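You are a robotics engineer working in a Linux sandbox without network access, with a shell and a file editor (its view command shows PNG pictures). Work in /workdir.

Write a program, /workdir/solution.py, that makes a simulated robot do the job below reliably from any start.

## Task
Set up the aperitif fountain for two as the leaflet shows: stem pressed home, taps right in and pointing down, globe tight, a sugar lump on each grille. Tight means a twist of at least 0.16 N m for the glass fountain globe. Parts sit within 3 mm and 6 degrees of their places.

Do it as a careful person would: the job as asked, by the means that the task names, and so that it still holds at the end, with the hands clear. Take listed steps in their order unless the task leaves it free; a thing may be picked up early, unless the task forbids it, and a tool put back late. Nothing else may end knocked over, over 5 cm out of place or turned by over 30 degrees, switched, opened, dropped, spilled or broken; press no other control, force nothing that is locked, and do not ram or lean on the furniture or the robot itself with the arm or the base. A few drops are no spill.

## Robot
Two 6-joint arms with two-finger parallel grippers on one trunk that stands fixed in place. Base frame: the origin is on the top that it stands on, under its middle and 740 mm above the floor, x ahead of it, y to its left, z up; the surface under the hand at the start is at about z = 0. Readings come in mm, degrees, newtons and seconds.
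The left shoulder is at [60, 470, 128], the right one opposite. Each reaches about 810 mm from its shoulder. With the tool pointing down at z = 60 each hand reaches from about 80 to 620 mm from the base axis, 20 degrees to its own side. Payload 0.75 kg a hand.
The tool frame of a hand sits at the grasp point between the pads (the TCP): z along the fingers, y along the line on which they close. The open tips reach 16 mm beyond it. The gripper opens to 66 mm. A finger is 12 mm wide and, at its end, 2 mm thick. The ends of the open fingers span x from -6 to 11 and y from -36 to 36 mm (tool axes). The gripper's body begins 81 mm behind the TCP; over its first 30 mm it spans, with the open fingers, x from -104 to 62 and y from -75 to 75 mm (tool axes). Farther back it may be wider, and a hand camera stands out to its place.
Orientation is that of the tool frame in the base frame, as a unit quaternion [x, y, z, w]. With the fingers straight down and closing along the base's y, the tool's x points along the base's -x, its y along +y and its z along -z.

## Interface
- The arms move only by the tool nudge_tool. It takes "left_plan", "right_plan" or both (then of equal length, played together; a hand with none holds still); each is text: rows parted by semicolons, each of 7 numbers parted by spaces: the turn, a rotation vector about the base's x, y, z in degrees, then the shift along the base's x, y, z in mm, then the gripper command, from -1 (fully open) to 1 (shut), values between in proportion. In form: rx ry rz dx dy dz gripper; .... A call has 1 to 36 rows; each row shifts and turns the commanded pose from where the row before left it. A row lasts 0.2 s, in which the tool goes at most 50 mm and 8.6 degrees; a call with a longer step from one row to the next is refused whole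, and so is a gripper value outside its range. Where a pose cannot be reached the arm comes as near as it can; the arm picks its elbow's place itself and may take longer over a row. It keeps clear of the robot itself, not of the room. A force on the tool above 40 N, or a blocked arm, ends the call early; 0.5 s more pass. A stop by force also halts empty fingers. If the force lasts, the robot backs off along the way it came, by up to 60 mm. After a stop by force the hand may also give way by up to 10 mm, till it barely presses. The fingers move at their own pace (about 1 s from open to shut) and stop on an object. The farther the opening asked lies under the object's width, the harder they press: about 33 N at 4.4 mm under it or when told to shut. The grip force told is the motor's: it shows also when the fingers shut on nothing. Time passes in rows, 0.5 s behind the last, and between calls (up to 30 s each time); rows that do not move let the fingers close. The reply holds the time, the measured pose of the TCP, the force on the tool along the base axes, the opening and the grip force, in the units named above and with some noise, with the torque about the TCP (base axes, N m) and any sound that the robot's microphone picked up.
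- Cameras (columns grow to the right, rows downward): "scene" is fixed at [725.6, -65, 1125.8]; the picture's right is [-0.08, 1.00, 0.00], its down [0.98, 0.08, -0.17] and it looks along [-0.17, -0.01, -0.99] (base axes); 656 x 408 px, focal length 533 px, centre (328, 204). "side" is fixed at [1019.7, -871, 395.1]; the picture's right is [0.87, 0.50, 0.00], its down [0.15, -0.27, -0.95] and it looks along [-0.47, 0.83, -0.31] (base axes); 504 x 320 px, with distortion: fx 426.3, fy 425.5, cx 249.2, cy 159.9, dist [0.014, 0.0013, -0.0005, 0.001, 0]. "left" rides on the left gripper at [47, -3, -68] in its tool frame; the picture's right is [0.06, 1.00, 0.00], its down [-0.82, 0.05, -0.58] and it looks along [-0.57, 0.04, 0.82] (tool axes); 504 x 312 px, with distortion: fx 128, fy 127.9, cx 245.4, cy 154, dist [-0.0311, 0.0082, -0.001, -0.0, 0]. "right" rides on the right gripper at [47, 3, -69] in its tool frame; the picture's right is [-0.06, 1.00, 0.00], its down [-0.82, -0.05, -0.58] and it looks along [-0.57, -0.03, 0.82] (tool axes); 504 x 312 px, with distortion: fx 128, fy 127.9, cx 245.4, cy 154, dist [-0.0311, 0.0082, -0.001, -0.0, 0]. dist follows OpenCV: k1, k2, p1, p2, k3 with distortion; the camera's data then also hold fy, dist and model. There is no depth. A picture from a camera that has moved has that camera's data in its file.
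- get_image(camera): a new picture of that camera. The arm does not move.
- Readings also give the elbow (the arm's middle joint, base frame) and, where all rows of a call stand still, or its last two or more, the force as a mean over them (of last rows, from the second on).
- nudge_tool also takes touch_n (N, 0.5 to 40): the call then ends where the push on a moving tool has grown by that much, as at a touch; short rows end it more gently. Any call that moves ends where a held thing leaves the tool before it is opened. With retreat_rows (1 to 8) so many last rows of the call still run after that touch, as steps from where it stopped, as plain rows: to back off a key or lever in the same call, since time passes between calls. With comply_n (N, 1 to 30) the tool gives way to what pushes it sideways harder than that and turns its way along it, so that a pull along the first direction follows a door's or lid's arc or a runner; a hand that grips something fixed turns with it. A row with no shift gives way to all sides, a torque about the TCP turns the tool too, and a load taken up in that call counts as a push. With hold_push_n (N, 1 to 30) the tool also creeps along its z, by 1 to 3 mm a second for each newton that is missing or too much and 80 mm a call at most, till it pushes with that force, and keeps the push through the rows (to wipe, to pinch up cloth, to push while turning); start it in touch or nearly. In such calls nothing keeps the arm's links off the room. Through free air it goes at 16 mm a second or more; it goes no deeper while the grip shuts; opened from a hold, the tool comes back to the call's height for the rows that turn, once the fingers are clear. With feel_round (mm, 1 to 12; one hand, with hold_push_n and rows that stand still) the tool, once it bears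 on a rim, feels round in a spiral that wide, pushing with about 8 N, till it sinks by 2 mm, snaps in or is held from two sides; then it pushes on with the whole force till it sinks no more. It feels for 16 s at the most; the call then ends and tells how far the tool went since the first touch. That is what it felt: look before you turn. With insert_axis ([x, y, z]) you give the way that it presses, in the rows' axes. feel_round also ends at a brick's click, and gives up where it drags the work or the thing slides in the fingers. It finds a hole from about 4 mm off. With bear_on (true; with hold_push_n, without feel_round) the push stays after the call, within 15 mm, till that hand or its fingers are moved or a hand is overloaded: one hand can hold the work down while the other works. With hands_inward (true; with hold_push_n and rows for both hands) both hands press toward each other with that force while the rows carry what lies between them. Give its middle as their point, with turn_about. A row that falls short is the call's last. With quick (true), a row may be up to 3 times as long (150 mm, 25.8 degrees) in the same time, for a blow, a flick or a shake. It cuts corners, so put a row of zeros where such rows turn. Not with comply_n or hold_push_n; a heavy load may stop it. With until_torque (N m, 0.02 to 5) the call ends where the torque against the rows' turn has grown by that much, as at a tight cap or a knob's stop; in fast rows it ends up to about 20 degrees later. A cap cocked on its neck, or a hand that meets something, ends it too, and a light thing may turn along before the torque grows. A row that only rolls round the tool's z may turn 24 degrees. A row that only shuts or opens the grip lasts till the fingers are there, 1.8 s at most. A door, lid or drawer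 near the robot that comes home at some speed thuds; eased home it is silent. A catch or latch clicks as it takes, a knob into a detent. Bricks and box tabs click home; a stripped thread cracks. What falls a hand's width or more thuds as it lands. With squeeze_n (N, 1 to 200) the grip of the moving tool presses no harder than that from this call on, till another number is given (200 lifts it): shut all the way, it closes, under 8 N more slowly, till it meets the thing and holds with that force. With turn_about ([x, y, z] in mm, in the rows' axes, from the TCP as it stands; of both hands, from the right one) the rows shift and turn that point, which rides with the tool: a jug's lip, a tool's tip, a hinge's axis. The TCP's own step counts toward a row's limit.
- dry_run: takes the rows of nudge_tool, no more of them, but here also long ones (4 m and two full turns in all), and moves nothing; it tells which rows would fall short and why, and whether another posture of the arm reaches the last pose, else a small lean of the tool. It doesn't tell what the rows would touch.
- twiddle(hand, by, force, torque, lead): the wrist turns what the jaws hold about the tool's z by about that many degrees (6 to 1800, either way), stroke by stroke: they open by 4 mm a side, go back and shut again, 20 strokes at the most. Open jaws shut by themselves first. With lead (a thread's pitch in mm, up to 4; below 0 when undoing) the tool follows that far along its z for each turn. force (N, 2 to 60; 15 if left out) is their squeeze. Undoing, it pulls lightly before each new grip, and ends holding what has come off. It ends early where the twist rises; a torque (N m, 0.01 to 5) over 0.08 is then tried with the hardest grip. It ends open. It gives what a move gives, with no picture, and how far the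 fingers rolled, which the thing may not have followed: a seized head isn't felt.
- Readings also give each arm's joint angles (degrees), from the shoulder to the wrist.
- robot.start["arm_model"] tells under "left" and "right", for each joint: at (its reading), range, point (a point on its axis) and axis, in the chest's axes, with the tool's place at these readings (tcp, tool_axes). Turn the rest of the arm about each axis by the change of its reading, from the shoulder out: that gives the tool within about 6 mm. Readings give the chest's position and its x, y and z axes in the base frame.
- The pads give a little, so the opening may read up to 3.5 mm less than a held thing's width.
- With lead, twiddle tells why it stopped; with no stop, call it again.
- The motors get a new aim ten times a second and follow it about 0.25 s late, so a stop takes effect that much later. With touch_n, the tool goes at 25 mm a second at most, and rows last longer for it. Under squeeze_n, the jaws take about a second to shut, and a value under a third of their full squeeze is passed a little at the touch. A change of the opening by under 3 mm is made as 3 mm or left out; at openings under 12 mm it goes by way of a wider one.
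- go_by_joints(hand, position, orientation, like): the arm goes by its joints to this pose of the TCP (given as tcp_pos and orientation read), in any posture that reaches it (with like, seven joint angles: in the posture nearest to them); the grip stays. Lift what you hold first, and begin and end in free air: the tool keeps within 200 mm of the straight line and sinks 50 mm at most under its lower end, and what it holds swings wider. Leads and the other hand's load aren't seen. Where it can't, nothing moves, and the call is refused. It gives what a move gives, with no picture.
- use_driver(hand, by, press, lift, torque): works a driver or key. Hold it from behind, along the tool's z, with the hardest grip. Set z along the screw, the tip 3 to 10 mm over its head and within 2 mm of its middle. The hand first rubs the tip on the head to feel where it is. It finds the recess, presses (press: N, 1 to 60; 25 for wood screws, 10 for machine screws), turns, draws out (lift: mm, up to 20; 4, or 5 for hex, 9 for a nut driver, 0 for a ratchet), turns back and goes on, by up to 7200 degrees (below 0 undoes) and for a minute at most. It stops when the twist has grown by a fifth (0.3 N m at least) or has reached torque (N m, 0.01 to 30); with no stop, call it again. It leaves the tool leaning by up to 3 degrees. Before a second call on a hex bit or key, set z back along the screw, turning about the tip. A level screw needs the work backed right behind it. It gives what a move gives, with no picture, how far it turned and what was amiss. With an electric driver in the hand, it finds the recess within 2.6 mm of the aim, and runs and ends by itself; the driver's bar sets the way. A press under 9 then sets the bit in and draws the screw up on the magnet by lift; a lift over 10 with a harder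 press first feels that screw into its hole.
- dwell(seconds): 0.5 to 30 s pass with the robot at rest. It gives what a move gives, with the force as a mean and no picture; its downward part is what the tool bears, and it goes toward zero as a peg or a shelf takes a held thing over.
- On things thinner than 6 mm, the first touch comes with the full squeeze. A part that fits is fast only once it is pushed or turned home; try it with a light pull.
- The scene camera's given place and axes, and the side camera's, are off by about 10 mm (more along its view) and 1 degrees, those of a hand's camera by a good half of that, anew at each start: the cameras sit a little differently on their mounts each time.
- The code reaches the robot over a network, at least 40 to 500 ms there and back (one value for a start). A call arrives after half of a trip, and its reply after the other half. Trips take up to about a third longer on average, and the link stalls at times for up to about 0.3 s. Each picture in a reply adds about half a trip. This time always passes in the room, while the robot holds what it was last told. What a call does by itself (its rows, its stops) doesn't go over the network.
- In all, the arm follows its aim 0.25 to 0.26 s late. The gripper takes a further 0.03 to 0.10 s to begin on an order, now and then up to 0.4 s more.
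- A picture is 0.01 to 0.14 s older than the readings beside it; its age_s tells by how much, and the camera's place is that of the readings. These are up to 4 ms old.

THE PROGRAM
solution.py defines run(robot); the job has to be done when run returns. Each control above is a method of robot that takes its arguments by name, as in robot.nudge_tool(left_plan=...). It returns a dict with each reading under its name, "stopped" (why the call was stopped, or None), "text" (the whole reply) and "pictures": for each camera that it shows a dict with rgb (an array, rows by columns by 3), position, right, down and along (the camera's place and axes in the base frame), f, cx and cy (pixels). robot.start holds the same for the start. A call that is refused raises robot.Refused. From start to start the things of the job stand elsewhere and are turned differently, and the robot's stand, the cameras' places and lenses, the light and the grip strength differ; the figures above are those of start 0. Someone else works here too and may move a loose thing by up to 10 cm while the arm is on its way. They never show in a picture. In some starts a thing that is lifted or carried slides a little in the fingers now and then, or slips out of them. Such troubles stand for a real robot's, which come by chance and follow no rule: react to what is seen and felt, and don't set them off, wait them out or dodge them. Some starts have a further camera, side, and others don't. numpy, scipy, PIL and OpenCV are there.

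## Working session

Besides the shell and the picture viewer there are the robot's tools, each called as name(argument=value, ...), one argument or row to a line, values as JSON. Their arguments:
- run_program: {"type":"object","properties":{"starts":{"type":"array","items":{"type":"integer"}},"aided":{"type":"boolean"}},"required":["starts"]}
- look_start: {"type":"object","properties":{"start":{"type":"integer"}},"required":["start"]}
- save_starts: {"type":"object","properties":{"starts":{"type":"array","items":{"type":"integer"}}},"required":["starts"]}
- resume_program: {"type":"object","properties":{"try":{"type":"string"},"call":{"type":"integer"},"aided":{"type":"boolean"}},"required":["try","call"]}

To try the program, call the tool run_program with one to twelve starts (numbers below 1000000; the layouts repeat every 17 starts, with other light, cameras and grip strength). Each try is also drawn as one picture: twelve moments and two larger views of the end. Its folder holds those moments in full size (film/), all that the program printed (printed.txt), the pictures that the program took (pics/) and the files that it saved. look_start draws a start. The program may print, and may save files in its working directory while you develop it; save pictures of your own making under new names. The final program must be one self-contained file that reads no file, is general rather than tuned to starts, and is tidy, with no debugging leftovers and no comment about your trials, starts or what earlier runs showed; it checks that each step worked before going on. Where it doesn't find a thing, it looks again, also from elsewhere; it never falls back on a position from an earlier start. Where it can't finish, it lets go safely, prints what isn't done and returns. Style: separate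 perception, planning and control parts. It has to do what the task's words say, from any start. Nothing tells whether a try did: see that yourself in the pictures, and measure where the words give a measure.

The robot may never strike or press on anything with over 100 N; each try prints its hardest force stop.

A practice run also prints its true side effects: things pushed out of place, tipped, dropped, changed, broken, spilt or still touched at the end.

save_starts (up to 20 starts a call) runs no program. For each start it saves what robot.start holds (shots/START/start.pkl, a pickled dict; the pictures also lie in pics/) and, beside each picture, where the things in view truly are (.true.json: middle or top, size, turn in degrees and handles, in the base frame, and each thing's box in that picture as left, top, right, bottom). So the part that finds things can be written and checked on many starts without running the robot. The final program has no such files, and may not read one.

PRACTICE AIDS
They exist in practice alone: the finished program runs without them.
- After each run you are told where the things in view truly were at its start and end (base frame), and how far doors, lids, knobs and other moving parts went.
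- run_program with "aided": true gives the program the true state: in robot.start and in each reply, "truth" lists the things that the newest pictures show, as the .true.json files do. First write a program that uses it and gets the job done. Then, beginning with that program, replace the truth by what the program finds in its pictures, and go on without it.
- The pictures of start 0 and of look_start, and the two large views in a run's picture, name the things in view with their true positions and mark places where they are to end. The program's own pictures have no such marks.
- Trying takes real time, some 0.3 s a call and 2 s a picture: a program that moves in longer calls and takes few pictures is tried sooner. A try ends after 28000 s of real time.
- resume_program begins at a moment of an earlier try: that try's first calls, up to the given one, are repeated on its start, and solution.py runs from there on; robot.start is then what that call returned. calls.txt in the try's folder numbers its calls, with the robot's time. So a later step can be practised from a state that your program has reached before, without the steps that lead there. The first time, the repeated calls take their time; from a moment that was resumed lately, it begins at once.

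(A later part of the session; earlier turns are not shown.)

run_program(
  starts=[152,157,161,162,163,164,165,166,167,168,169,170],
  aided=true,
)

```text
start 152: the program ran to its end; ended at 1999 s after 998 calls; force stops 0; side effects: none; picture: runs/049_start152/film.png
truly, at the start (base frame, mm): marble fountain plinth middle [534.0, -16.0, 19.0], turned -170.0 degrees; aperitif glass middle [640.0, -202.0, 49.0], turned -115.0 degrees; sugar grille middle [606.0, -333.0, 16.0], turned 98.0 degrees; sugar lump middle [640.0, -447.0, 12.0], turned -10.0 degrees; brass fountain tap middle [548.0, -245.0, 18.0], turned -21.0 degrees; black tap key middle [568.0, -484.0, 8.0], turned -158.0 degrees; aperitif glass middle [607.0, 469.0, 45.0], turned -115.0 degrees; sugar grille middle [655.0, 271.0, 16.0], turned 4.0 degrees; sugar lump middle [657.0, 377.0, 14.0], turned -64.0 degrees; brass fountain tap middle [523.0, 307.0, 18.0], turned 146.0 degrees; black tap key middle [470.0, 429.0, 23.0], turned -130.0 degrees; fountain stem middle [469.0, 161.0, 19.0], turned -117.0 degrees; glass fountain globe middle [437.0, -238.0, 60.0], turned 102.0 degrees; striped t-shirt middle [326.0, -576.0, 31.0], its own corners (two of the hem, then the upper outer ends) [[292.0, -548.0, 2.0], [350.0, -559.0, 1.0], [412.0, -544.0, 1.0], [278.0, -613.0, 1.0]], the middle of its top edge [391.0, -595.0, 19.0], 20% lying open
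truly, at the end (base frame, mm): marble fountain plinth middle [489.0, -15.0, 19.0], turned 121.0 degrees; aperitif glass middle [524.0, -75.0, 61.0], turned -39.0 degrees; sugar grille middle [525.0, -75.0, 103.0], turned 110.0 degrees; sugar lump middle [523.0, -76.0, 110.0], turned -60.0 degrees; brass fountain tap middle [510.0, -51.0, 159.0], turned -59.0 degrees; black tap key middle [525.0, -75.0, 176.0], turned -61.0 degrees; aperitif glass middle [452.0, 45.0, 61.0], turned -144.0 degrees; sugar grille middle [451.0, 46.0, 103.0], turned 18.0 degrees; sugar lump middle [453.0, 47.0, 110.0], turned -58.0 degrees; brass fountain tap middle [467.0, 21.0, 159.0], turned 121.0 degrees; black tap key middle [452.0, 46.0, 176.0], turned -61.0 degrees; fountain stem middle [489.0, -15.0, 104.0], turned -59.0 degrees; glass fountain globe middle [487.0, -16.0, 228.0], turned -151.0 degrees; striped t-shirt middle [326.0, -576.0, 31.0], its own corners (two of the hem, then the upper outer ends) [[292.0, -548.0, 2.0], [350.0, -559.0, 1.0], [412.0, -544.0, 1.0], [278.0, -613.0, 1.0]], the middle of its top edge [391.0, -595.0, 19.0], 20% lying open; board with fountain globe middle [505.0, -308.0, 15.0], turned 87.0 degrees; board with fountain stem middle [528.0, 301.0, 15.0], turned 91.0 degrees
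Trouble: the right hand cannot reach that far.
The fountain is set up.

start 157: the program ran to its end; ended at 2502 s after 1048 calls; force stops 0; side effects: none; picture: runs/049_start157/film.png
truly, at the start (base frame, mm): marble fountain plinth middle [491.0, -7.0, 19.0], turned 20.0 degrees; aperitif glass middle [517.0, -180.0, 49.0], turned -59.0 degrees; sugar grille middle [625.0, -291.0, 16.0], turned 61.0 degrees; sugar lump middle [642.0, -359.0, 14.0], turned 40.0 degrees; brass fountain tap middle [508.0, -281.0, 18.0], turned -109.0 degrees; black tap key middle [383.0, -359.0, 23.0], turned -83.0 degrees; aperitif glass middle [545.0, 195.0, 49.0], turned -131.0 degrees; sugar grille middle [657.0, 278.0, 16.0], turned 90.0 degrees; sugar lump middle [635.0, 421.0, 14.0], turned -34.0 degrees; brass fountain tap middle [510.0, 326.0, 24.0], turned 168.0 degrees; black tap key middle [472.0, 402.0, 23.0], turned 79.0 degrees; fountain stem middle [411.0, 326.0, 19.0], turned -109.0 degrees; glass fountain globe middle [272.0, -266.0, 46.0], turned -100.0 degrees; aperitif fountain leaflet middle [165.0, 37.0, 133.0], turned 90.0 degrees; board with fountain globe middle [513.0, -293.0, 15.0], turned 88.0 degrees; board with fountain stem middle [524.0, 300.0, 15.0], turned 89.0 degrees
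truly, at the end (base frame, mm): marble fountain plinth middle [468.0, 14.0, 19.0], turned 48.0 degrees; aperitif glass middle [420.0, -38.0, 61.0], turned -41.0 degrees; sugar grille middle [420.0, -38.0, 103.0], turned 63.0 degrees; sugar lump middle [420.0, -39.0, 110.0], turned 46.0 degrees; brass fountain tap middle [439.0, -17.0, 159.0], turned -133.0 degrees; black tap key middle [516.0, 68.0, 176.0], turned -135.0 degrees; aperitif glass middle [515.0, 66.0, 61.0], turned 126.0 degrees; sugar grille middle [514.0, 65.0, 103.0], turned 64.0 degrees; sugar lump middle [514.0, 67.0, 110.0], turned -132.0 degrees; brass fountain tap middle [496.0, 46.0, 159.0], turned 48.0 degrees; black tap key middle [419.0, -37.0, 176.0], turned -133.0 degrees; fountain stem middle [468.0, 14.0, 104.0], turned 48.0 degrees; glass fountain globe middle [467.0, 14.0, 228.0], turned -154.0 degrees; striped t-shirt middle [326.0, -576.0, 31.0], its own corners (two of the hem, then the upper outer ends) [[292.0, -548.0, 2.0], [350.0, -559.0, 1.0], [412.0, -544.0, 1.0], [278.0, -613.0, 1.0]], the middle of its top edge [391.0, -595.0, 19.0], 20% lying open; board with fountain stem middle [524.0, 300.0, 15.0], turned 89.0 degrees; board with fountain globe middle [513.0, -293.0, 15.0], turned 88.0 degrees
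The fountain is set up.

start 161: the program ran to its end; ended at 2249 s after 901 calls; force stops 0; side effects: none; picture: runs/049_start161/film.png
truly, at the start (base frame, mm): marble fountain plinth middle [538.0, 87.0, 19.0], turned 1.0 degrees; aperitif glass middle [635.0, -301.0, 49.0], turned 1.0 degrees; sugar grille middle [609.0, -212.0, 16.0], turned 86.0 degrees; sugar lump middle [562.0, -372.0, 9.0], turned -12.0 degrees; brass fountain tap middle [540.0, -199.0, 28.0], turned -94.0 degrees; black tap key middle [517.0, -274.0, 23.0], turned 72.0 degrees; aperitif glass middle [588.0, 304.0, 49.0], turned -179.0 degrees; sugar grille middle [633.0, 487.0, 15.0], turned 77.0 degrees; sugar lump middle [596.0, 564.0, 13.0], turned 142.0 degrees; brass fountain tap middle [500.0, 408.0, 18.0], turned 134.0 degrees; black tap key middle [569.0, 440.0, 23.0], turned 144.0 degrees; fountain stem middle [377.0, 389.0, 19.0], turned 112.0 degrees; glass fountain globe middle [415.0, -146.0, 60.0], turned -145.0 degrees; aperitif fountain leaflet middle [183.0, 102.0, 133.0], turned 86.0 degrees; board with fountain globe middle [514.0, -205.0, 15.0], turned 86.0 degrees; board with fountain stem middle [512.0, 390.0, 15.0], turned 104.0 degrees
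truly, at the end (base frame, mm): marble fountain plinth middle [423.0, 88.0, 19.0], turned 15.0 degrees; aperitif glass middle [356.0, 70.0, 61.0], turned -12.0 degrees; sugar grille middle [357.0, 70.0, 103.0], turned 68.0 degrees; sugar lump middle [356.0, 70.0, 110.0], turned -165.0 degrees; brass fountain tap middle [382.0, 77.0, 159.0], turned -165.0 degrees; black tap key middle [355.0, 70.0, 176.0], turned 17.0 degrees; aperitif glass middle [491.0, 107.0, 61.0], turned 49.0 degrees; sugar grille middle [491.0, 107.0, 103.0], turned -24.0 degrees; sugar lump middle [490.0, 107.0, 110.0], turned 15.0 degrees; brass fountain tap middle [463.0, 100.0, 159.0], turned 16.0 degrees; black tap key middle [491.0, 108.0, 176.0], turned 20.0 degrees; fountain stem middle [423.0, 88.0, 104.0], turned 17.0 degrees; glass fountain globe middle [424.0, 87.0, 228.0], turned -62.0 degrees; striped t-shirt middle [326.0, -476.0, 31.0], its own corners (two of the hem, then the upper outer ends) [[292.0, -448.0, 2.0], [350.0, -459.0, 1.0], [412.0, -444.0, 1.0], [278.0, -513.0, 1.0]], the middle of its top edge [391.0, -495.0, 19.0], 20% lying open; board with fountain stem middle [512.0, 390.0, 15.0], turned 104.0 degrees; board with fountain globe middle [515.0, -206.0, 15.0], turned 86.0 degrees
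The fountain is set up.

start 162: the program ran to its end; ended at 1991 s after 973 calls; force stops 0; side effects: none; picture: runs/049_start162/film.png
truly, at the start (base frame, mm): marble fountain plinth middle [479.0, -18.0, 19.0], turned -10.0 degrees; aperitif glass middle [496.0, -152.0, 49.0], turned 179.0 degrees; sugar grille middle [612.0, -261.0, 16.0], turned 171.0 degrees; sugar lump middle [629.0, -384.0, 14.0], turned 114.0 degrees; brass fountain tap middle [458.0, -356.0, 18.0], turned 49.0 degrees; black tap key middle [596.0, -462.0, 15.0], turned -41.0 degrees; aperitif glass middle [669.0, 196.0, 46.0], turned -110.0 degrees; sugar grille middle [610.0, 337.0, 16.0], turned -100.0 degrees; sugar lump middle [630.0, 414.0, 14.0], turned -138.0 degrees; brass fountain tap middle [530.0, 245.0, 18.0], turned -90.0 degrees; black tap key middle [491.0, 402.0, 23.0], turned -39.0 degrees; fountain stem middle [413.0, 217.0, 20.0], turned 124.0 degrees; glass fountain globe middle [343.0, -304.0, 52.0], turned 147.0 degrees; aperitif fountain leaflet middle [175.0, 90.0, 133.0], turned 88.0 degrees; board with fountain globe middle [506.0, -291.0, 15.0], turned 90.0 degrees; board with fountain stem middle [533.0, 321.0, 15.0], turned 82.0 degrees
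truly, at the end (base frame, mm): marble fountain plinth middle [457.0, 2.0, 19.0], turned -55.0 degrees; aperitif glass middle [497.0, -55.0, 61.0], turned -99.0 degrees; sugar grille middle [497.0, -55.0, 103.0], turned -169.0 degrees; sugar lump middle [496.0, -56.0, 110.0], turned 125.0 degrees; brass fountain tap middle [481.0, -33.0, 159.0], turned -55.0 degrees; black tap key middle [498.0, -56.0, 176.0], turned -55.0 degrees; aperitif glass middle [417.0, 59.0, 61.0], turned 159.0 degrees; sugar grille middle [417.0, 60.0, 103.0], turned -135.0 degrees; sugar lump middle [418.0, 60.0, 110.0], turned 125.0 degrees; brass fountain tap middle [433.0, 37.0, 159.0], turned 124.0 degrees; black tap key middle [417.0, 60.0, 176.0], turned -54.0 degrees; fountain stem middle [457.0, 2.0, 104.0], turned -54.0 degrees; glass fountain globe middle [456.0, 3.0, 228.0], turned 155.0 degrees; striped t-shirt middle [326.0, -576.0, 31.0], its own corners (two of the hem, then the upper outer ends) [[292.0, -548.0, 2.0], [350.0, -559.0, 1.0], [412.0, -544.0, 1.0], [278.0, -613.0, 1.0]], the middle of its top edge [390.0, -595.0, 19.0], 20% lying open; board with fountain globe middle [506.0, -291.0, 15.0], turned 90.0 degrees; board with fountain stem middle [533.0, 321.0, 15.0], turned 82.0 degrees
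The fountain is set up.

start 163: the program ran to its end; ended at 530 s after 232 calls; force stops 0; side effects: fountain glass is still touched; picture: runs/049_start163/film.png
truly, at the start (base frame, mm): marble fountain plinth middle [546.0, -11.0, 19.0], turned -28.0 degrees; aperitif glass middle [636.0, -445.0, 49.0], turned 91.0 degrees; sugar grille middle [614.0, -315.0, 16.0], turned 90.0 degrees; sugar lump middle [602.0, -390.0, 14.0], turned -72.0 degrees; brass fountain tap middle [549.0, -196.0, 17.0], turned -69.0 degrees; black tap key middle [502.0, -430.0, 23.0], turned 7.0 degrees; aperitif glass middle [516.0, 440.0, 49.0], turned -124.0 degrees; sugar grille middle [652.0, 242.0, 15.0], turned -163.0 degrees; sugar lump middle [623.0, 393.0, 14.0], turned 50.0 degrees; brass fountain tap middle [497.0, 270.0, 18.0], turned -104.0 degrees; black tap key middle [619.0, 146.0, 15.0], turned 133.0 degrees; fountain stem middle [408.0, 213.0, 20.0], turned 74.0 degrees; glass fountain globe middle [390.0, -220.0, 60.0], turned 170.0 degrees; striped t-shirt middle [326.0, -576.0, 31.0], its own corners (two of the hem, then the upper outer ends) [[292.0, -548.0, 2.0], [350.0, -559.0, 1.0], [412.0, -544.0, 1.0], [278.0, -613.0, 1.0]], the middle of its top edge [391.0, -595.0, 19.0], 20% lying open; board with fountain stem middle [512.0, 305.0, 15.0], turned 90.0 degrees; aperitif fountain leaflet middle [187.0, -86.0, 133.0], turned 94.0 degrees
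truly, at the end (base frame, mm): marble fountain plinth middle [487.0, -32.0, 19.0], turned -70.0 degrees; aperitif glass middle [512.0, -98.0, 61.0], turned 139.0 degrees; sugar grille middle [614.0, -315.0, 16.0], turned 90.0 degrees; sugar lump middle [602.0, -390.0, 14.0], turned -72.0 degrees; brass fountain tap middle [549.0, -196.0, 17.0], turned -69.0 degrees; black tap key middle [502.0, -430.0, 23.0], turned 7.0 degrees; aperitif glass middle [464.0, 32.0, 78.0], turned -90.0 degrees; sugar grille middle [652.0, 242.0, 15.0], turned -163.0 degrees; sugar lump middle [623.0, 393.0, 14.0], turned 50.0 degrees; brass fountain tap middle [497.0, 270.0, 18.0], turned -104.0 degrees; black tap key middle [619.0, 146.0, 15.0], turned 133.0 degrees; fountain stem middle [487.0, -32.0, 104.0], turned 111.0 degrees; glass fountain globe middle [390.0, -220.0, 60.0], turned 170.0 degrees; striped t-shirt middle [326.0, -576.0, 31.0], its own corners (two of the hem, then the upper outer ends) [[292.0, -548.0, 2.0], [350.0, -559.0, 1.0], [412.0, -544.0, 1.0], [278.0, -613.0, 1.0]], the middle of its top edge [391.0, -595.0, 19.0], 20% lying open; aperitif fountain leaflet middle [187.0, -86.0, 133.0], turned 94.0 degrees; board with fountain stem middle [512.0, 305.0, 15.0], turned 90.0 degrees
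Trouble: the right camera finds no place to look from.
Trouble: the right camera finds no place to look from.
Trouble: the right camera finds no place to look from.
Trouble: the right camera finds no place to look from.

start 164: the program ran to its end; ended at 2508 s after 1232 calls; force stops 0; side effects: none; picture: runs/049_start164/film.png
truly, at the start (base frame, mm): marble fountain plinth middle [502.0, 6.0, 19.0], turned -158.0 degrees; aperitif glass middle [538.0, -162.0, 49.0], turned 147.0 degrees; sugar grille middle [641.0, -291.0, 16.0], turned 124.0 degrees; sugar lump middle [592.0, -372.0, 14.0], turned -178.0 degrees; brass fountain tap middle [551.0, -292.0, 28.0], turned -86.0 degrees; black tap key middle [543.0, -425.0, 23.0], turned -151.0 degrees; aperitif glass middle [704.0, 233.0, 23.0], turned 91.0 degrees; sugar grille middle [596.0, 380.0, 16.0], turned 147.0 degrees; sugar lump middle [534.0, 464.0, 14.0], turned -65.0 degrees; brass fountain tap middle [506.0, 268.0, 18.0], turned -114.0 degrees; black tap key middle [517.0, 351.0, 23.0], turned 160.0 degrees; fountain stem middle [392.0, 234.0, 20.0], turned 116.0 degrees; glass fountain globe middle [284.0, -273.0, 44.0], turned -59.0 degrees; aperitif fountain leaflet middle [180.0, 97.0, 133.0], turned 93.0 degrees; striped t-shirt middle [326.0, -576.0, 31.0], its own corners (two of the hem, then the upper outer ends) [[292.0, -548.0, 2.0], [350.0, -559.0, 1.0], [412.0, -544.0, 1.0], [278.0, -613.0, 1.0]], the middle of its top edge [391.0, -595.0, 19.0], 20% lying open; board with fountain stem middle [485.0, 351.0, 15.0], turned 93.0 degrees
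truly, at the end (base frame, mm): marble fountain plinth middle [484.0, 23.0, 19.0], turned -114.0 degrees; aperitif glass middle [456.0, -40.0, 61.0], turned 155.0 degrees; sugar grille middle [456.0, -41.0, 103.0], turned 153.0 degrees; sugar lump middle [454.0, -41.0, 110.0], turned -113.0 degrees; brass fountain tap middle [466.0, -16.0, 159.0], turned -114.0 degrees; black tap key middle [454.0, -43.0, 176.0], turned -118.0 degrees; aperitif glass middle [513.0, 87.0, 61.0], turned 34.0 degrees; sugar grille middle [513.0, 86.0, 103.0], turned 139.0 degrees; sugar lump middle [513.0, 88.0, 110.0], turned -114.0 degrees; brass fountain tap middle [501.0, 62.0, 159.0], turned 66.0 degrees; black tap key middle [513.0, 87.0, 176.0], turned -114.0 degrees; fountain stem middle [484.0, 23.0, 104.0], turned 65.0 degrees; glass fountain globe middle [483.0, 25.0, 228.0], turned 113.0 degrees; striped t-shirt middle [326.0, -576.0, 31.0], its own corners (two of the hem, then the upper outer ends) [[292.0, -548.0, 2.0], [350.0, -559.0, 1.0], [412.0, -544.0, 1.0], [278.0, -613.0, 1.0]], the middle of its top edge [391.0, -595.0, 19.0], 20% lying open; board with fountain stem middle [485.0, 351.0, 15.0], turned 93.0 degrees; board with fountain globe middle [527.0, -302.0, 15.0], turned 94.0 degrees
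Trouble: the sugar lump is not where it was.
The fountain is set up.

start 165: the program ran to its end; ended at 2253 s after 946 calls; force stops 0; side effects: none; picture: runs/049_start165/film.png
truly, at the start (base frame, mm): marble fountain plinth middle [499.0, -32.0, 19.0], turned -175.0 degrees; aperitif glass middle [627.0, -194.0, 49.0], turned -14.0 degrees; sugar grille middle [623.0, -322.0, 16.0], turned 89.0 degrees; sugar lump middle [639.0, -411.0, 14.0], turned -80.0 degrees; brass fountain tap middle [517.0, -240.0, 18.0], turned -11.0 degrees; black tap key middle [458.0, -419.0, 23.0], turned 175.0 degrees; aperitif glass middle [465.0, 358.0, 49.0], turned -2.0 degrees; sugar grille middle [655.0, 286.0, 16.0], turned 174.0 degrees; sugar lump middle [626.0, 366.0, 14.0], turned 86.0 degrees; brass fountain tap middle [530.0, 172.0, 17.0], turned 63.0 degrees; black tap key middle [604.0, 455.0, 15.0], turned -119.0 degrees; fountain stem middle [409.0, 262.0, 20.0], turned 140.0 degrees; glass fountain globe middle [356.0, -319.0, 52.0], turned -6.0 degrees; aperitif fountain leaflet middle [177.0, 62.0, 133.0], turned 85.0 degrees; board with fountain globe middle [528.0, -321.0, 15.0], turned 89.0 degrees; board with fountain stem middle [526.0, 288.0, 15.0], turned 86.0 degrees
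truly, at the end (base frame, mm): marble fountain plinth middle [438.0, -56.0, 19.0], turned 156.0 degrees; aperitif glass middle [502.0, -84.0, 61.0], turned 85.0 degrees; sugar grille middle [503.0, -83.0, 103.0], turned 122.0 degrees; sugar lump middle [501.0, -83.0, 110.0], turned -24.0 degrees; brass fountain tap middle [477.0, -73.0, 159.0], turned -24.0 degrees; black tap key middle [503.0, -85.0, 176.0], turned 154.0 degrees; aperitif glass middle [374.0, -28.0, 61.0], turned -60.0 degrees; sugar grille middle [374.0, -28.0, 103.0], turned 149.0 degrees; sugar lump middle [375.0, -28.0, 110.0], turned 157.0 degrees; brass fountain tap middle [399.0, -39.0, 159.0], turned 158.0 degrees; black tap key middle [373.0, -29.0, 176.0], turned 158.0 degrees; fountain stem middle [438.0, -56.0, 104.0], turned -24.0 degrees; glass fountain globe middle [437.0, -54.0, 228.0], turned 123.0 degrees; striped t-shirt middle [326.0, -576.0, 31.0], its own corners (two of the hem, then the upper outer ends) [[292.0, -548.0, 2.0], [350.0, -559.0, 1.0], [412.0, -544.0, 1.0], [278.0, -613.0, 1.0]], the middle of its top edge [390.0, -595.0, 19.0], 20% lying open; board with fountain globe middle [528.0, -321.0, 15.0], turned 89.0 degrees; board with fountain stem middle [526.0, 288.0, 15.0], turned 86.0 degrees
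Trouble: the tap is not where it was.
The fountain is set up.

start 166: the program ran to its end; ended at 1265 s after 357 calls; force stops 0; side effects: fountain glass broken; picture: runs/049_start166/film.png
truly, at the start (base frame, mm): marble fountain plinth middle [510.0, -16.0, 19.0], turned -20.0 degrees; aperitif glass middle [609.0, -187.0, 49.0], turned 37.0 degrees; sugar grille middle [580.0, -386.0, 16.0], turned 88.0 degrees; sugar lump middle [579.0, -456.0, 13.0], turned -102.0 degrees; brass fountain tap middle [515.0, -300.0, 28.0], turned -88.0 degrees; black tap key middle [512.0, -180.0, 23.0], turned 101.0 degrees; aperitif glass middle [514.0, 201.0, 49.0], turned 10.0 degrees; sugar grille middle [645.0, 339.0, 13.0], turned -164.0 degrees; sugar lump middle [585.0, 464.0, 12.0], turned -32.0 degrees; brass fountain tap middle [567.0, 397.0, 18.0], turned -160.0 degrees; black tap key middle [478.0, 388.0, 23.0], turned -63.0 degrees; fountain stem middle [401.0, 262.0, 20.0], turned 125.0 degrees; glass fountain globe middle [410.0, -265.0, 60.0], turned 64.0 degrees; aperitif fountain leaflet middle [184.0, 106.0, 133.0], turned 91.0 degrees; board with fountain stem middle [506.0, 295.0, 15.0], turned 101.0 degrees; board with fountain globe middle [490.0, -309.0, 15.0], turned 92.0 degrees
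truly, at the end (base frame, mm): marble fountain plinth middle [452.0, -18.0, 19.0], turned -50.0 degrees; aperitif glass middle [-10320.0, -69.0, -60748.0], turned 31.0 degrees; sugar grille middle [580.0, -386.0, 16.0], turned 88.0 degrees; sugar lump middle [579.0, -456.0, 13.0], turned -102.0 degrees; brass fountain tap middle [515.0, -300.0, 28.0], turned -88.0 degrees; black tap key middle [512.0, -180.0, 23.0], turned 101.0 degrees; aperitif glass middle [514.0, 201.0, 49.0], turned 10.0 degrees; sugar grille middle [645.0, 339.0, 13.0], turned -164.0 degrees; sugar lump middle [585.0, 464.0, 12.0], turned -32.0 degrees; brass fountain tap middle [567.0, 398.0, 18.0], turned -160.0 degrees; black tap key middle [478.0, 388.0, 23.0], turned -63.0 degrees; fountain stem middle [452.0, -18.0, 104.0], turned -49.0 degrees; glass fountain globe middle [410.0, -265.0, 60.0], turned 64.0 degrees; striped t-shirt middle [326.0, -576.0, 31.0], its own corners (two of the hem, then the upper outer ends) [[292.0, -548.0, 2.0], [350.0, -559.0, 1.0], [412.0, -544.0, 1.0], [278.0, -613.0, 1.0]], the middle of its top edge [391.0, -595.0, 20.0], 20% lying open; board with fountain stem middle [506.0, 295.0, 15.0], turned 101.0 degrees; aperitif fountain leaflet middle [184.0, 106.0, 133.0], turned 91.0 degrees
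Trouble: a thing slipped out of the fingers.
Trouble: a glass is nowhere to be seen.
Trouble: a glass is nowhere to be seen.
Trouble: a glass is nowhere to be seen.
Trouble: a glass is nowhere to be seen.

start 167: the program ran to its end; ended at 2300 s after 992 calls; force stops 0; side effects: none; picture: runs/049_start167/film.png
truly, at the start (base frame, mm): marble fountain plinth middle [545.0, 4.0, 19.0], turned -135.0 degrees; aperitif glass middle [555.0, -186.0, 49.0], turned 76.0 degrees; sugar grille middle [658.0, -357.0, 14.0], turned 88.0 degrees; sugar lump middle [574.0, -441.0, 14.0], turned -130.0 degrees; brass fountain tap middle [538.0, -322.0, 24.0], turned 99.0 degrees; black tap key middle [633.0, -437.0, 23.0], turned -8.0 degrees; aperitif glass middle [549.0, 213.0, 49.0], turned 33.0 degrees; sugar grille middle [609.0, 299.0, 16.0], turned -66.0 degrees; sugar lump middle [617.0, 447.0, 14.0], turned 96.0 degrees; brass fountain tap middle [509.0, 306.0, 18.0], turned 167.0 degrees; black tap key middle [524.0, 385.0, 23.0], turned -52.0 degrees; fountain stem middle [391.0, 283.0, 23.0], turned -134.0 degrees; glass fountain globe middle [414.0, -226.0, 60.0], turned -42.0 degrees; aperitif fountain leaflet middle [184.0, 92.0, 133.0], turned 90.0 degrees; striped t-shirt middle [326.0, -576.0, 31.0], its own corners (two of the hem, then the upper outer ends) [[292.0, -548.0, 2.0], [350.0, -559.0, 1.0], [412.0, -544.0, 1.0], [278.0, -613.0, 1.0]], the middle of its top edge [391.0, -595.0, 19.0], 20% lying open; board with fountain stem middle [486.0, 329.0, 15.0], turned 87.0 degrees
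truly, at the end (base frame, mm): marble fountain plinth middle [505.0, 22.0, 19.0], turned -105.0 degrees; aperitif glass middle [486.0, -46.0, 61.0], turned 6.0 degrees; sugar grille middle [487.0, -46.0, 103.0], turned 117.0 degrees; sugar lump middle [487.0, -47.0, 110.0], turned -106.0 degrees; brass fountain tap middle [494.0, -19.0, 159.0], turned -105.0 degrees; black tap key middle [487.0, -46.0, 176.0], turned -106.0 degrees; aperitif glass middle [523.0, 89.0, 61.0], turned -71.0 degrees; sugar grille middle [523.0, 89.0, 103.0], turned -64.0 degrees; sugar lump middle [523.0, 90.0, 110.0], turned 76.0 degrees; brass fountain tap middle [517.0, 63.0, 159.0], turned 75.0 degrees; black tap key middle [524.0, 90.0, 176.0], turned -109.0 degrees; fountain stem middle [505.0, 22.0, 104.0], turned 74.0 degrees; glass fountain globe middle [506.0, 21.0, 228.0], turned -57.0 degrees; striped t-shirt middle [326.0, -576.0, 31.0], its own corners (two of the hem, then the upper outer ends) [[292.0, -548.0, 2.0], [350.0, -559.0, 1.0], [412.0, -544.0, 1.0], [278.0, -613.0, 1.0]], the middle of its top edge [391.0, -595.0, 19.0], 20% lying open; board with fountain stem middle [486.0, 329.0, 15.0], turned 87.0 degrees; board with fountain globe middle [519.0, -304.0, 15.0], turned 84.0 degrees
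The fountain is set up.

start 168: the program ran to its end; ended at 2373 s after 1143 calls; force stops 0; side effects: none; picture: runs/049_start168/film.png
truly, at the start (base frame, mm): marble fountain plinth middle [472.0, -13.0, 19.0], turned 94.0 degrees; aperitif glass middle [603.0, -165.0, 49.0], turned -145.0 degrees; sugar grille middle [640.0, -300.0, 16.0], turned -87.0 degrees; sugar lump middle [588.0, -363.0, 14.0], turned -151.0 degrees; brass fountain tap middle [491.0, -190.0, 18.0], turned -137.0 degrees; black tap key middle [613.0, -408.0, 23.0], turned -122.0 degrees; aperitif glass middle [505.0, 313.0, 49.0], turned 174.0 degrees; sugar grille middle [604.0, 344.0, 16.0], turned 9.0 degrees; sugar lump middle [602.0, 459.0, 14.0], turned -114.0 degrees; brass fountain tap middle [459.0, 384.0, 18.0], turned -25.0 degrees; black tap key middle [651.0, 398.0, 23.0], turned -1.0 degrees; fountain stem middle [422.0, 212.0, 20.0], turned 45.0 degrees; glass fountain globe middle [447.0, -303.0, 60.0], turned 90.0 degrees; striped t-shirt middle [326.0, -576.0, 31.0], its own corners (two of the hem, then the upper outer ends) [[292.0, -548.0, 2.0], [350.0, -559.0, 1.0], [412.0, -544.0, 1.0], [278.0, -613.0, 1.0]], the middle of its top edge [391.0, -595.0, 19.0], 20% lying open; board with fountain stem middle [531.0, 327.0, 15.0], turned 90.0 degrees; aperitif fountain leaflet middle [189.0, -91.0, 133.0], turned 84.0 degrees
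truly, at the end (base frame, mm): marble fountain plinth middle [459.0, -16.0, 19.0], turned 86.0 degrees; aperitif glass middle [454.0, -85.0, 61.0], turned -60.0 degrees; sugar grille middle [454.0, -85.0, 103.0], turned 30.0 degrees; sugar lump middle [454.0, -85.0, 110.0], turned -94.0 degrees; brass fountain tap middle [455.0, -58.0, 159.0], turned -95.0 degrees; black tap key middle [452.0, -85.0, 176.0], turned -96.0 degrees; aperitif glass middle [463.0, 54.0, 61.0], turned 39.0 degrees; sugar grille middle [464.0, 55.0, 103.0], turned -95.0 degrees; sugar lump middle [463.0, 54.0, 110.0], turned 85.0 degrees; brass fountain tap middle [462.0, 26.0, 159.0], turned 85.0 degrees; black tap key middle [465.0, 54.0, 176.0], turned -95.0 degrees; fountain stem middle [459.0, -16.0, 104.0], turned 84.0 degrees; glass fountain globe middle [457.0, -16.0, 228.0], turned 178.0 degrees; striped t-shirt middle [326.0, -576.0, 31.0], its own corners (two of the hem, then the upper outer ends) [[292.0, -548.0, 2.0], [350.0, -559.0, 1.0], [412.0, -544.0, 1.0], [278.0, -613.0, 1.0]], the middle of its top edge [391.0, -595.0, 19.0], 20% lying open; board with fountain stem middle [531.0, 327.0, 15.0], turned 90.0 degrees; board with fountain globe middle [512.0, -305.0, 15.0], turned 90.0 degrees
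Trouble: the globe did not get tight.
The fountain is set up.

start 169: the program ran to its end; ended at 2610 s after 1141 calls; force stops 0; side effects: none; picture: runs/049_start169/film.png
truly, at the start (base frame, mm): marble fountain plinth middle [534.0, -16.0, 19.0], turned -170.0 degrees; aperitif glass middle [640.0, -202.0, 49.0], turned -115.0 degrees; sugar grille middle [606.0, -333.0, 16.0], turned 98.0 degrees; sugar lump middle [640.0, -447.0, 12.0], turned -10.0 degrees; brass fountain tap middle [548.0, -245.0, 18.0], turned -21.0 degrees; black tap key middle [568.0, -484.0, 8.0], turned -158.0 degrees; aperitif glass middle [607.0, 469.0, 45.0], turned -115.0 degrees; sugar grille middle [655.0, 271.0, 16.0], turned 4.0 degrees; sugar lump middle [657.0, 377.0, 14.0], turned -64.0 degrees; brass fountain tap middle [523.0, 307.0, 18.0], turned 146.0 degrees; black tap key middle [470.0, 429.0, 23.0], turned -130.0 degrees; fountain stem middle [469.0, 160.0, 19.0], turned -117.0 degrees; glass fountain globe middle [437.0, -238.0, 60.0], turned 102.0 degrees; aperitif fountain leaflet middle [176.0, 92.0, 133.0], turned 92.0 degrees; board with fountain globe middle [505.0, -308.0, 15.0], turned 87.0 degrees
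truly, at the end (base frame, mm): marble fountain plinth middle [473.0, -21.0, 19.0], turned 122.0 degrees; aperitif glass middle [510.0, -80.0, 61.0], turned -39.0 degrees; sugar grille middle [510.0, -81.0, 103.0], turned 142.0 degrees; sugar lump middle [509.0, -81.0, 110.0], turned 121.0 degrees; brass fountain tap middle [496.0, -57.0, 159.0], turned -58.0 degrees; black tap key middle [510.0, -82.0, 176.0], turned -60.0 degrees; aperitif glass middle [437.0, 38.0, 61.0], turned -141.0 degrees; sugar grille middle [437.0, 39.0, 103.0], turned -25.0 degrees; sugar lump middle [435.0, 40.0, 110.0], turned -58.0 degrees; brass fountain tap middle [451.0, 15.0, 159.0], turned 122.0 degrees; black tap key middle [436.0, 39.0, 176.0], turned -63.0 degrees; fountain stem middle [473.0, -21.0, 104.0], turned -59.0 degrees; glass fountain globe middle [472.0, -22.0, 228.0], turned -161.0 degrees; striped t-shirt middle [326.0, -576.0, 31.0], its own corners (two of the hem, then the upper outer ends) [[292.0, -548.0, 2.0], [350.0, -559.0, 1.0], [412.0, -544.0, 1.0], [278.0, -613.0, 1.0]], the middle of its top edge [390.0, -595.0, 19.0], 20% lying open; board with fountain globe middle [505.0, -308.0, 15.0], turned 87.0 degrees; board with fountain stem middle [528.0, 300.0, 15.0], turned 91.0 degrees
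Trouble: the right hand cannot reach that far.
Trouble: the sugar lump is not where it was.
Trouble: the sugar lump is not where it was.
The fountain is set up.

start 170: the program ran to its end; ended at 2097 s after 935 calls; force stops 0; side effects: none; picture: runs/049_start170/film.png
truly, at the start (base frame, mm): marble fountain plinth middle [503.0, -35.0, 19.0], turned 3.0 degrees; aperitif glass middle [577.0, -513.0, 45.0], turned -8.0 degrees; sugar grille middle [628.0, -313.0, 16.0], turned 164.0 degrees; sugar lump middle [620.0, -410.0, 14.0], turned 123.0 degrees; brass fountain tap middle [546.0, -332.0, 28.0], turned -100.0 degrees; black tap key middle [439.0, -380.0, 23.0], turned -89.0 degrees; aperitif glass middle [520.0, 124.0, 49.0], turned 52.0 degrees; sugar grille middle [648.0, 263.0, 16.0], turned 133.0 degrees; sugar lump middle [617.0, 410.0, 10.0], turned 39.0 degrees; brass fountain tap middle [561.0, 256.0, 18.0], turned 51.0 degrees; black tap key middle [432.0, 319.0, 23.0], turned 96.0 degrees; fountain stem middle [457.0, 271.0, 23.0], turned 65.0 degrees; glass fountain globe middle [331.0, -225.0, 43.0], turned -145.0 degrees; aperitif fountain leaflet middle [185.0, 53.0, 133.0], turned 85.0 degrees; board with fountain globe middle [520.0, -335.0, 15.0], turned 80.0 degrees
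truly, at the end (base frame, mm): marble fountain plinth middle [462.0, -57.0, 19.0], turned -27.0 degrees; aperitif glass middle [524.0, -88.0, 61.0], turned 174.0 degrees; sugar grille middle [524.0, -87.0, 103.0], turned -164.0 degrees; sugar lump middle [524.0, -88.0, 110.0], turned 154.0 degrees; brass fountain tap middle [499.0, -75.0, 159.0], turned -25.0 degrees; black tap key middle [525.0, -87.0, 176.0], turned 154.0 degrees; aperitif glass middle [399.0, -25.0, 61.0], turned 24.0 degrees; sugar grille middle [399.0, -25.0, 103.0], turned 92.0 degrees; sugar lump middle [398.0, -23.0, 110.0], turned -26.0 degrees; brass fountain tap middle [424.0, -39.0, 159.0], turned 155.0 degrees; black tap key middle [398.0, -26.0, 176.0], turned -25.0 degrees; fountain stem middle [462.0, -57.0, 104.0], turned -26.0 degrees; glass fountain globe middle [460.0, -56.0, 228.0], turned 133.0 degrees; striped t-shirt middle [326.0, -626.0, 31.0], its own corners (two of the hem, then the upper outer ends) [[292.0, -598.0, 2.0], [350.0, -609.0, 1.0], [412.0, -594.0, 1.0], [278.0, -663.0, 1.0]], the middle of its top edge [390.0, -645.0, 19.0], 20% lying open; board with fountain globe middle [520.0, -335.0, 15.0], turned 80.0 degrees; board with fountain stem middle [519.0, 253.0, 15.0], turned 88.0 degrees
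The fountain is set up.
```

```bash
cd /workdir; python3 endchk.py 049; echo; awk '/lifted .* glass/{n++} n>=2' runs/049_start163/trace.txt | cut -c1-190 | head -50; echo ==== 166; awk '/choose glass/{f=1} f{print; if(/Trouble/) exit}' runs/049_start166/trace.txt | cut -c1-220 | head -40
```

```text
049.152 st 0.0/0/0 gl 1.1/0/0 gl 0.9/0/0 gr 0.1/0/0 gr 2.2/0/0 lu 2.3/-1/0 lu 2.0/1/0 ta 0.6/0/2 ta 0.4/0/2 ke 0.1/-2/2 ke 1.4/-2/2 GB 2.2/0/0
049.157 st 0.0/0/0 gl 1.2/0/0 gl 0.2/0/0 gr 1.2/0/0 gr 1.3/0/0 lu 1.5/-2/0 lu 1.3/0/0 ta 0.9/-1/2 ta 0.8/0/2 ke 2.4/-1/2 ke 2.3/-3/2 GB 1.0/0/0
049.161 st 0.0/2/0 gl 0.6/0/0 gl 1.0/0/0 gr 1.6/0/0 gr 1.0/0/0 lu 0.6/0/0 lu 1.1/0/0 ta 0.5/0/2 ta 1.3/1/2 ke 0.4/2/2 ke 1.9/5/2! GB 1.4/0/0
049.162 st 0.0/1/0 gl 0.4/0/0 gl 0.4/0/0 gr 0.7/0/0 gr 0.4/0/0 lu 1.3/0/0 lu 1.3/0/0 ta 0.6/-1/2 ta 0.6/0/2 ke 0.7/1/2 ke 1.1/0/2 GB 1.4/0/0
049.163 st 0.0/1/0 gl 24.0/0/1! gl 1.1/0/0
049.164 st 0.0/-1/0 gl 0.5/0/0 gl 1.1/0/0 gr 1.1/0/0 gr 0.5/0/0 lu 1.2/0/0 lu 1.5/1/0 ta 0.6/0/2 ta 1.1/0/2 ke 0.5/0/2 ke 2.6/-4/2 GB 2.2/0/0
049.165 st 0.0/0/0 gl 0.5/0/0 gl 0.5/0/0 gr 1.8/0/0 gr 0.5/0/0 lu 1.8/0/0 lu 1.1/1/0 ta 0.6/0/2 ta 0.6/2/2 ke 1.2/-2/2 ke 1.8/2/2 GB 2.2/0/0
049.166 st 0.0/1/0
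049.167 st 0.0/-1/0 gl 0.6/0/0 gl 1.0/0/0 gr 0.6/0/0 gr 0.4/0/0 lu 0.4/1/0 lu 1.4/-1/0 ta 1.2/0/2 ta 0.5/0/2 ke 1.0/-4/2 ke 0.4/-1/2 GB 1.4/0/0
049.168 st 0.0/-2/0 gl 0.8/0/0 gl 0.9/0/0 gr 0.8/0/0 gr 1.2/0/0 lu 0.8/0/0 lu 0.9/-1/0 ta 1.1/-1/2 ta 0.1/-1/2 ke 2.3/-2/2 ke 1.1/-1/2 GB 2.0/0/0
049.169 st 0.0/-1/0 gl 0.4/0/0 gl 1.2/0/0 gr 0.6/0/0 gr 1.3/0/0 lu 1.3/-1/0 lu 1.9/0/0 ta 0.8/0/2 ta 0.5/0/2 ke 1.6/-2/2 ke 0.6/-5/2! GB 1.4/0/0
049.170 st 0.0/1/0 gl 0.7/0/0 gl 0.9/0/0 gr 0.7/0/0 gr 1.8/0/0 lu 2.8/1/0! lu 0.9/1/0 ta 1.2/2/2 ta 1.1/2/2 ke 1.8/2/2 ke 1.9/1/2 GB 2.2/0/0

lifted 130 glass [ 0.1 -0.3 -0.5  0.6  0.7 -0. ] 0.44 [515.0, 439.0, 90.0] -123.00 0 est [519.01 439.55  90.71] -15.63 0.62
    travel 131 l q [ 56.  33.  73. -36.  52.  62.] miss [ 1.2 -0.4 -0.6  0.   0.1  0.1]
  look 132 left board:0.50 board:0.72 plinth:0.64 stem:0.61 tap:0.87 tap:0.27 glass:0.23 glass:0.49 (3.3s)
    glide 133 l miss [ 0.6 -0.2  1.2 -0.3 -0.1  0. ] push 0.00 F [-0.5  2.8 -2. ] T [-0.06 -0.02 -0.04] gap 50.20 sur [ 0.25  0.47  0.25 -0.27 -0.05  0.24]
!!!! Trouble: the right camera finds no place to look from.
== checkpoint 133 recover
    glide 135 l miss [-0.7  0.6 -5.3  0.3  0.3 -0.1] push 0.00 F [-0.2  0.7 -4.2] T [-0.09 -0.03 -0.02] gap 50.20 sur [ 0.02 -1.43 -0.62  0.08  0.29 -0.2 ]
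    travel 136 l q [ 32.  15. 104. -42.  71. 109.] miss [ 0.2 -0.5 -1.4  0.2 -0.2 -0.1]
  look 137 left board:0.73 glass:0.47 (2.0s)
    glide 138 l miss [ 0.4  0.2  0.1 -0.2 -0.4  0.2] push 0.00 F [-1.9  1.  -0.3] T [-0.1  0.   0. ] gap 50.20 sur [-0.18  0.49 -0.02 -0.07  0.11 -0.17]
    glide 139 l miss [-0.2 -0.3 -0.7 -0.1 -0.1 -0.2] push 0.00 F [ 0.  -0.3 -0.5] T [ 0.09  0.03 -0.01] gap 50.20 sur [ 0.06  1.03  0.09  0.31  0.14 -0.3 ]
    glide 140 l miss [-0.5 -0.1 -0.1 -0.   0.1 -0.3] push 0.00 F [-0.6  0.5  0.4] T [0.01 0.05 0.11] gap 50.20 sur [-0.25  1.04 -0.04 -0.22 -0.03  0.4 ]
    glide 141 l miss [ 0.8  0.1  1.7 -0.1 -0.3  0. ] push 0.00 F [-2.8  0.3  3. ] T [0.   0.14 0.06] gap 50.20 sur [-0.15  1.18 -0.15 -0.12 -0.1   0.17]
    glide 142 l miss [ 0.8  0.1  2.4  0.1 -0.4  0.1] push 0.00 F [-0.1  1.6  5.1] T [-0.05 -0.01 -0.04] gap 50.20 sur [ 0.16  1.2   0.37  0.47 -0.28 -0.01]
    glide 143 l miss [ 0.9  0.1  2.4  0.1 -0.5 -0. ] push 1.50 F [-0.1 -0.2  8. ] T [-0.01  0.08  0.05] gap 50.20 sur [-0.26  1.2   0.36  0.56 -0.25 -0.36]
  pressed 143 left 6.31 push 1.50 
    jaws 145 (59.2,) gap 59.30 grip 0.10
    glide 146 l miss [-0.6  0.7 -2.3  0.1  0.4 -0. ] push 0.00 F [-0.1  0.9 -3. ] T [-0.05 -0.07 -0.08] gap 59.30 sur [ 0.29 -1.2  -0.4   0.1   0.21 -0.14]
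put down 146 [456.0, 368.0, 72.0] -108.00 1 est [460.21 369.17  49.41] 0.10 0.34
    travel 148 l q [  0. -20. 100.   0.  90.   0.] miss 
  look 149 scene board:0.68 board:0.80 plinth:0.67 stem:0.60 globe:0.74 tap:0.50 tap:0.34 glass:0.47 glass:0.34 (3.4s)
== checkpoint 149 next
    travel 150 l q [  5. -11. 128.  27.  34. -45.] miss 
  look 151 left board:0.58 board:0.69 plinth:0.62 stem:0.23 tap:0.54 (2.2s)
    travel 152 l q [   2.   38.   57.   20.  113. -147.] miss 
  look 153 left board:0.64 board:0.73 plinth:0.56 stem:0.31 tap:0.64 (2.4s)
    slow fit_lying 7s
  fit 153 glass True 0.35 [456.0, 369.0, 49.0] -107.00 0 est [458.8  367.52  48.78] -4.26 1.24
  fit 153 tap True 0.61 [497.0, 270.0, 18.0] -104.00 15 est [501.52 269.32  18.37] -103.26 14.36
choose glass left cost 0.00 width 51.70 tilt 40.08 xup -0.64
    travel 155 l q [ 32.  -0. 123. -47.  45.  87.] miss [ 1.2  0.   0.4 -0.2 -0.4  0.1]
  look 156 left board:0.70 tap:0.77 glass:0.40 (1.9s)
    glide 157 l miss [-0.5  2.  -0.5  0.1  0.2 -0. ] push 0.00 F [-3.1  0.5  0. ] T [ 0.05  0.02 -0.02] gap 64.20 sur [ 0.02  0.45 -0.26 -0.33 -0.04  0.59]
  look 158 left board:0.72 tap:0.77 glass:0.35 (1.7s)
    settle 159 l 0.4 [-0.5  0.   0.1 -0.3 -0.  -0.1]
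    glide 160 l miss [-0.5  1.6 -1.1 -0.1  0.4  0.1] push 0.00 F [-1.5  0.7  0.3] T [0.1  0.04 0.  ] gap 64.20 sur [ 0.08  0.33 -0.17 -0.6  -0.08  0.69]
    settle 161 l 0.6 [ 0.4  0.4 -0.1  0.2  0.2 -0.2]
    jaws 162 (0, 18) gap 50.20 grip 17.30
    glide 163 l miss [-1.5 -0.2 -1.8  0.1  0.2 -0.2] push 0.00 F [ 0.6  0.6 -3.9] T [-0.05 -0.05 -0.09] gap 50.20 sur [-0.01 -0.91 -0.72  0.43  0.27 -0.47]
  look 164 left board:0.72 tap:0.74 glass:0.37 (2.1s)
lifted 164 glass [ 0.3 -0.2 -0.4  1.   0.9 -0. ] 0.37 [454.0, 369.0, 92.0] -107.00 0 est [458.26 368.81  92.13] -34.05 1.30
    travel 165 l q [ 56.  32.  74. -37.  52.  62.] miss [-0.   1.9  0.6  0.1 -0.1  0.3]
  look 166 left board:0.59 board:0.68 plinth:0.64 stem:0.59 tap:0.84 tap:0.29 glass:0.29 glass:0.43 (1.5s)
    glide 167 l miss [ 0.2 -0.5 -0.2  0.2  0.3 -0.1] push 0.00 F [-1.2  1.2 -0.8] T [-0.07  0.   -0.02] gap 50.20 sur [-0.08  0.34  0.21 -0.25 -0.38  0.33]
!!!! Trouble: the right camera finds no place to look from.
== checkpoint 167 recover
    glide 169 l miss [-0.2 -0.7 -2.4  0.3  0.2 -0.4] push 0.00 F [-0.9  0.7 -4.1] T [-0.08 -0.07 -0.04] gap 50.20 sur [ 0.02 -1.4  -0.27  0.01  0.23  0.21]
    travel 170 l q [ 32.  15. 104. -41.  70. 108.] miss [-0.3  1.1 -1.1  0.1 -0.1  0.2]
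  look 171 left board:0.72 glass:0.43 (1.5s)
    glide 172 l miss [-0.7  0.4  0.9  0.1 -0.2 -0.1] push 0.00 F [-2.   1.3 -0.9] T [-0.01 -0.01 -0.03] gap 50.20 sur [ 0.06  0.59 -0.12  0.01 -0.06  0.07]
==== 166
choose glass right cost 0.00 width 51.70 tilt 39.99 xup -0.64
    travel 109 r q [ 35.  31.  77. -33.  43.  52.] miss [ 1.3 -0.3 -2.2 -0.1  0.3 -0.1]
  look 110 right board:0.88 grille:0.56 glass:0.42 (2.4s)
    glide 111 r miss [-1.   0.3 -0.   0.2 -0.1 -0.1] push 0.00 F [-3.2 -2.   0.1] T [ 0.03 -0.03  0.  ] gap 63.90 sur [-0.17  0.57 -0.49  0.14 -0.02 -0.34]
  look 112 right board:0.89 grille:0.47 glass:0.42 (1.6s)
    settle 113 r 0.4 [-0.1  0.2  0.5 -0.  -0.3  0.5]
    glide 114 r miss [-0.4  0.2 -1.4 -0.1  0.1  0.2] push 0.00 F [-4.1 -1.3 -0.5] T [ 0.03 -0.06  0.05] gap 63.90 sur [-0.09  0.42 -0.3   0.13 -0.01 -0.06]
    settle 114 r 1.4 [-0.4  0.2 -1.4 -0.1  0.1  0.2]
    jaws 115 (0, 18) gap 51.30 grip 16.30
    glide 116 r miss [ 0.  -0.4 -1.3 -0.2  0.  -0.1] push 0.00 F [ 0.3 -0.5 -3. ] T [ 0.02 -0.07  0.05] gap 51.30 sur [-0.   -1.27 -0.51  0.26  0.16 -0.19]
  look 117 right board:0.88 grille:0.42 glass:0.48 (1.7s)
lifted 117 glass [ 0.5 -1.  -1.7  1.4  0.2  0. ] 0.48 [609.0, -187.0, 94.0] 37.00 0 est [ 608.99 -187.5    94.72] -117.89 1.39
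  # 118 ['heard: crash', 'stopped in row 12 (right hand): the held thing left the tool; the commanded pose is now the measured one']
!!!! Trouble: a thing slipped out of the fingers.
```

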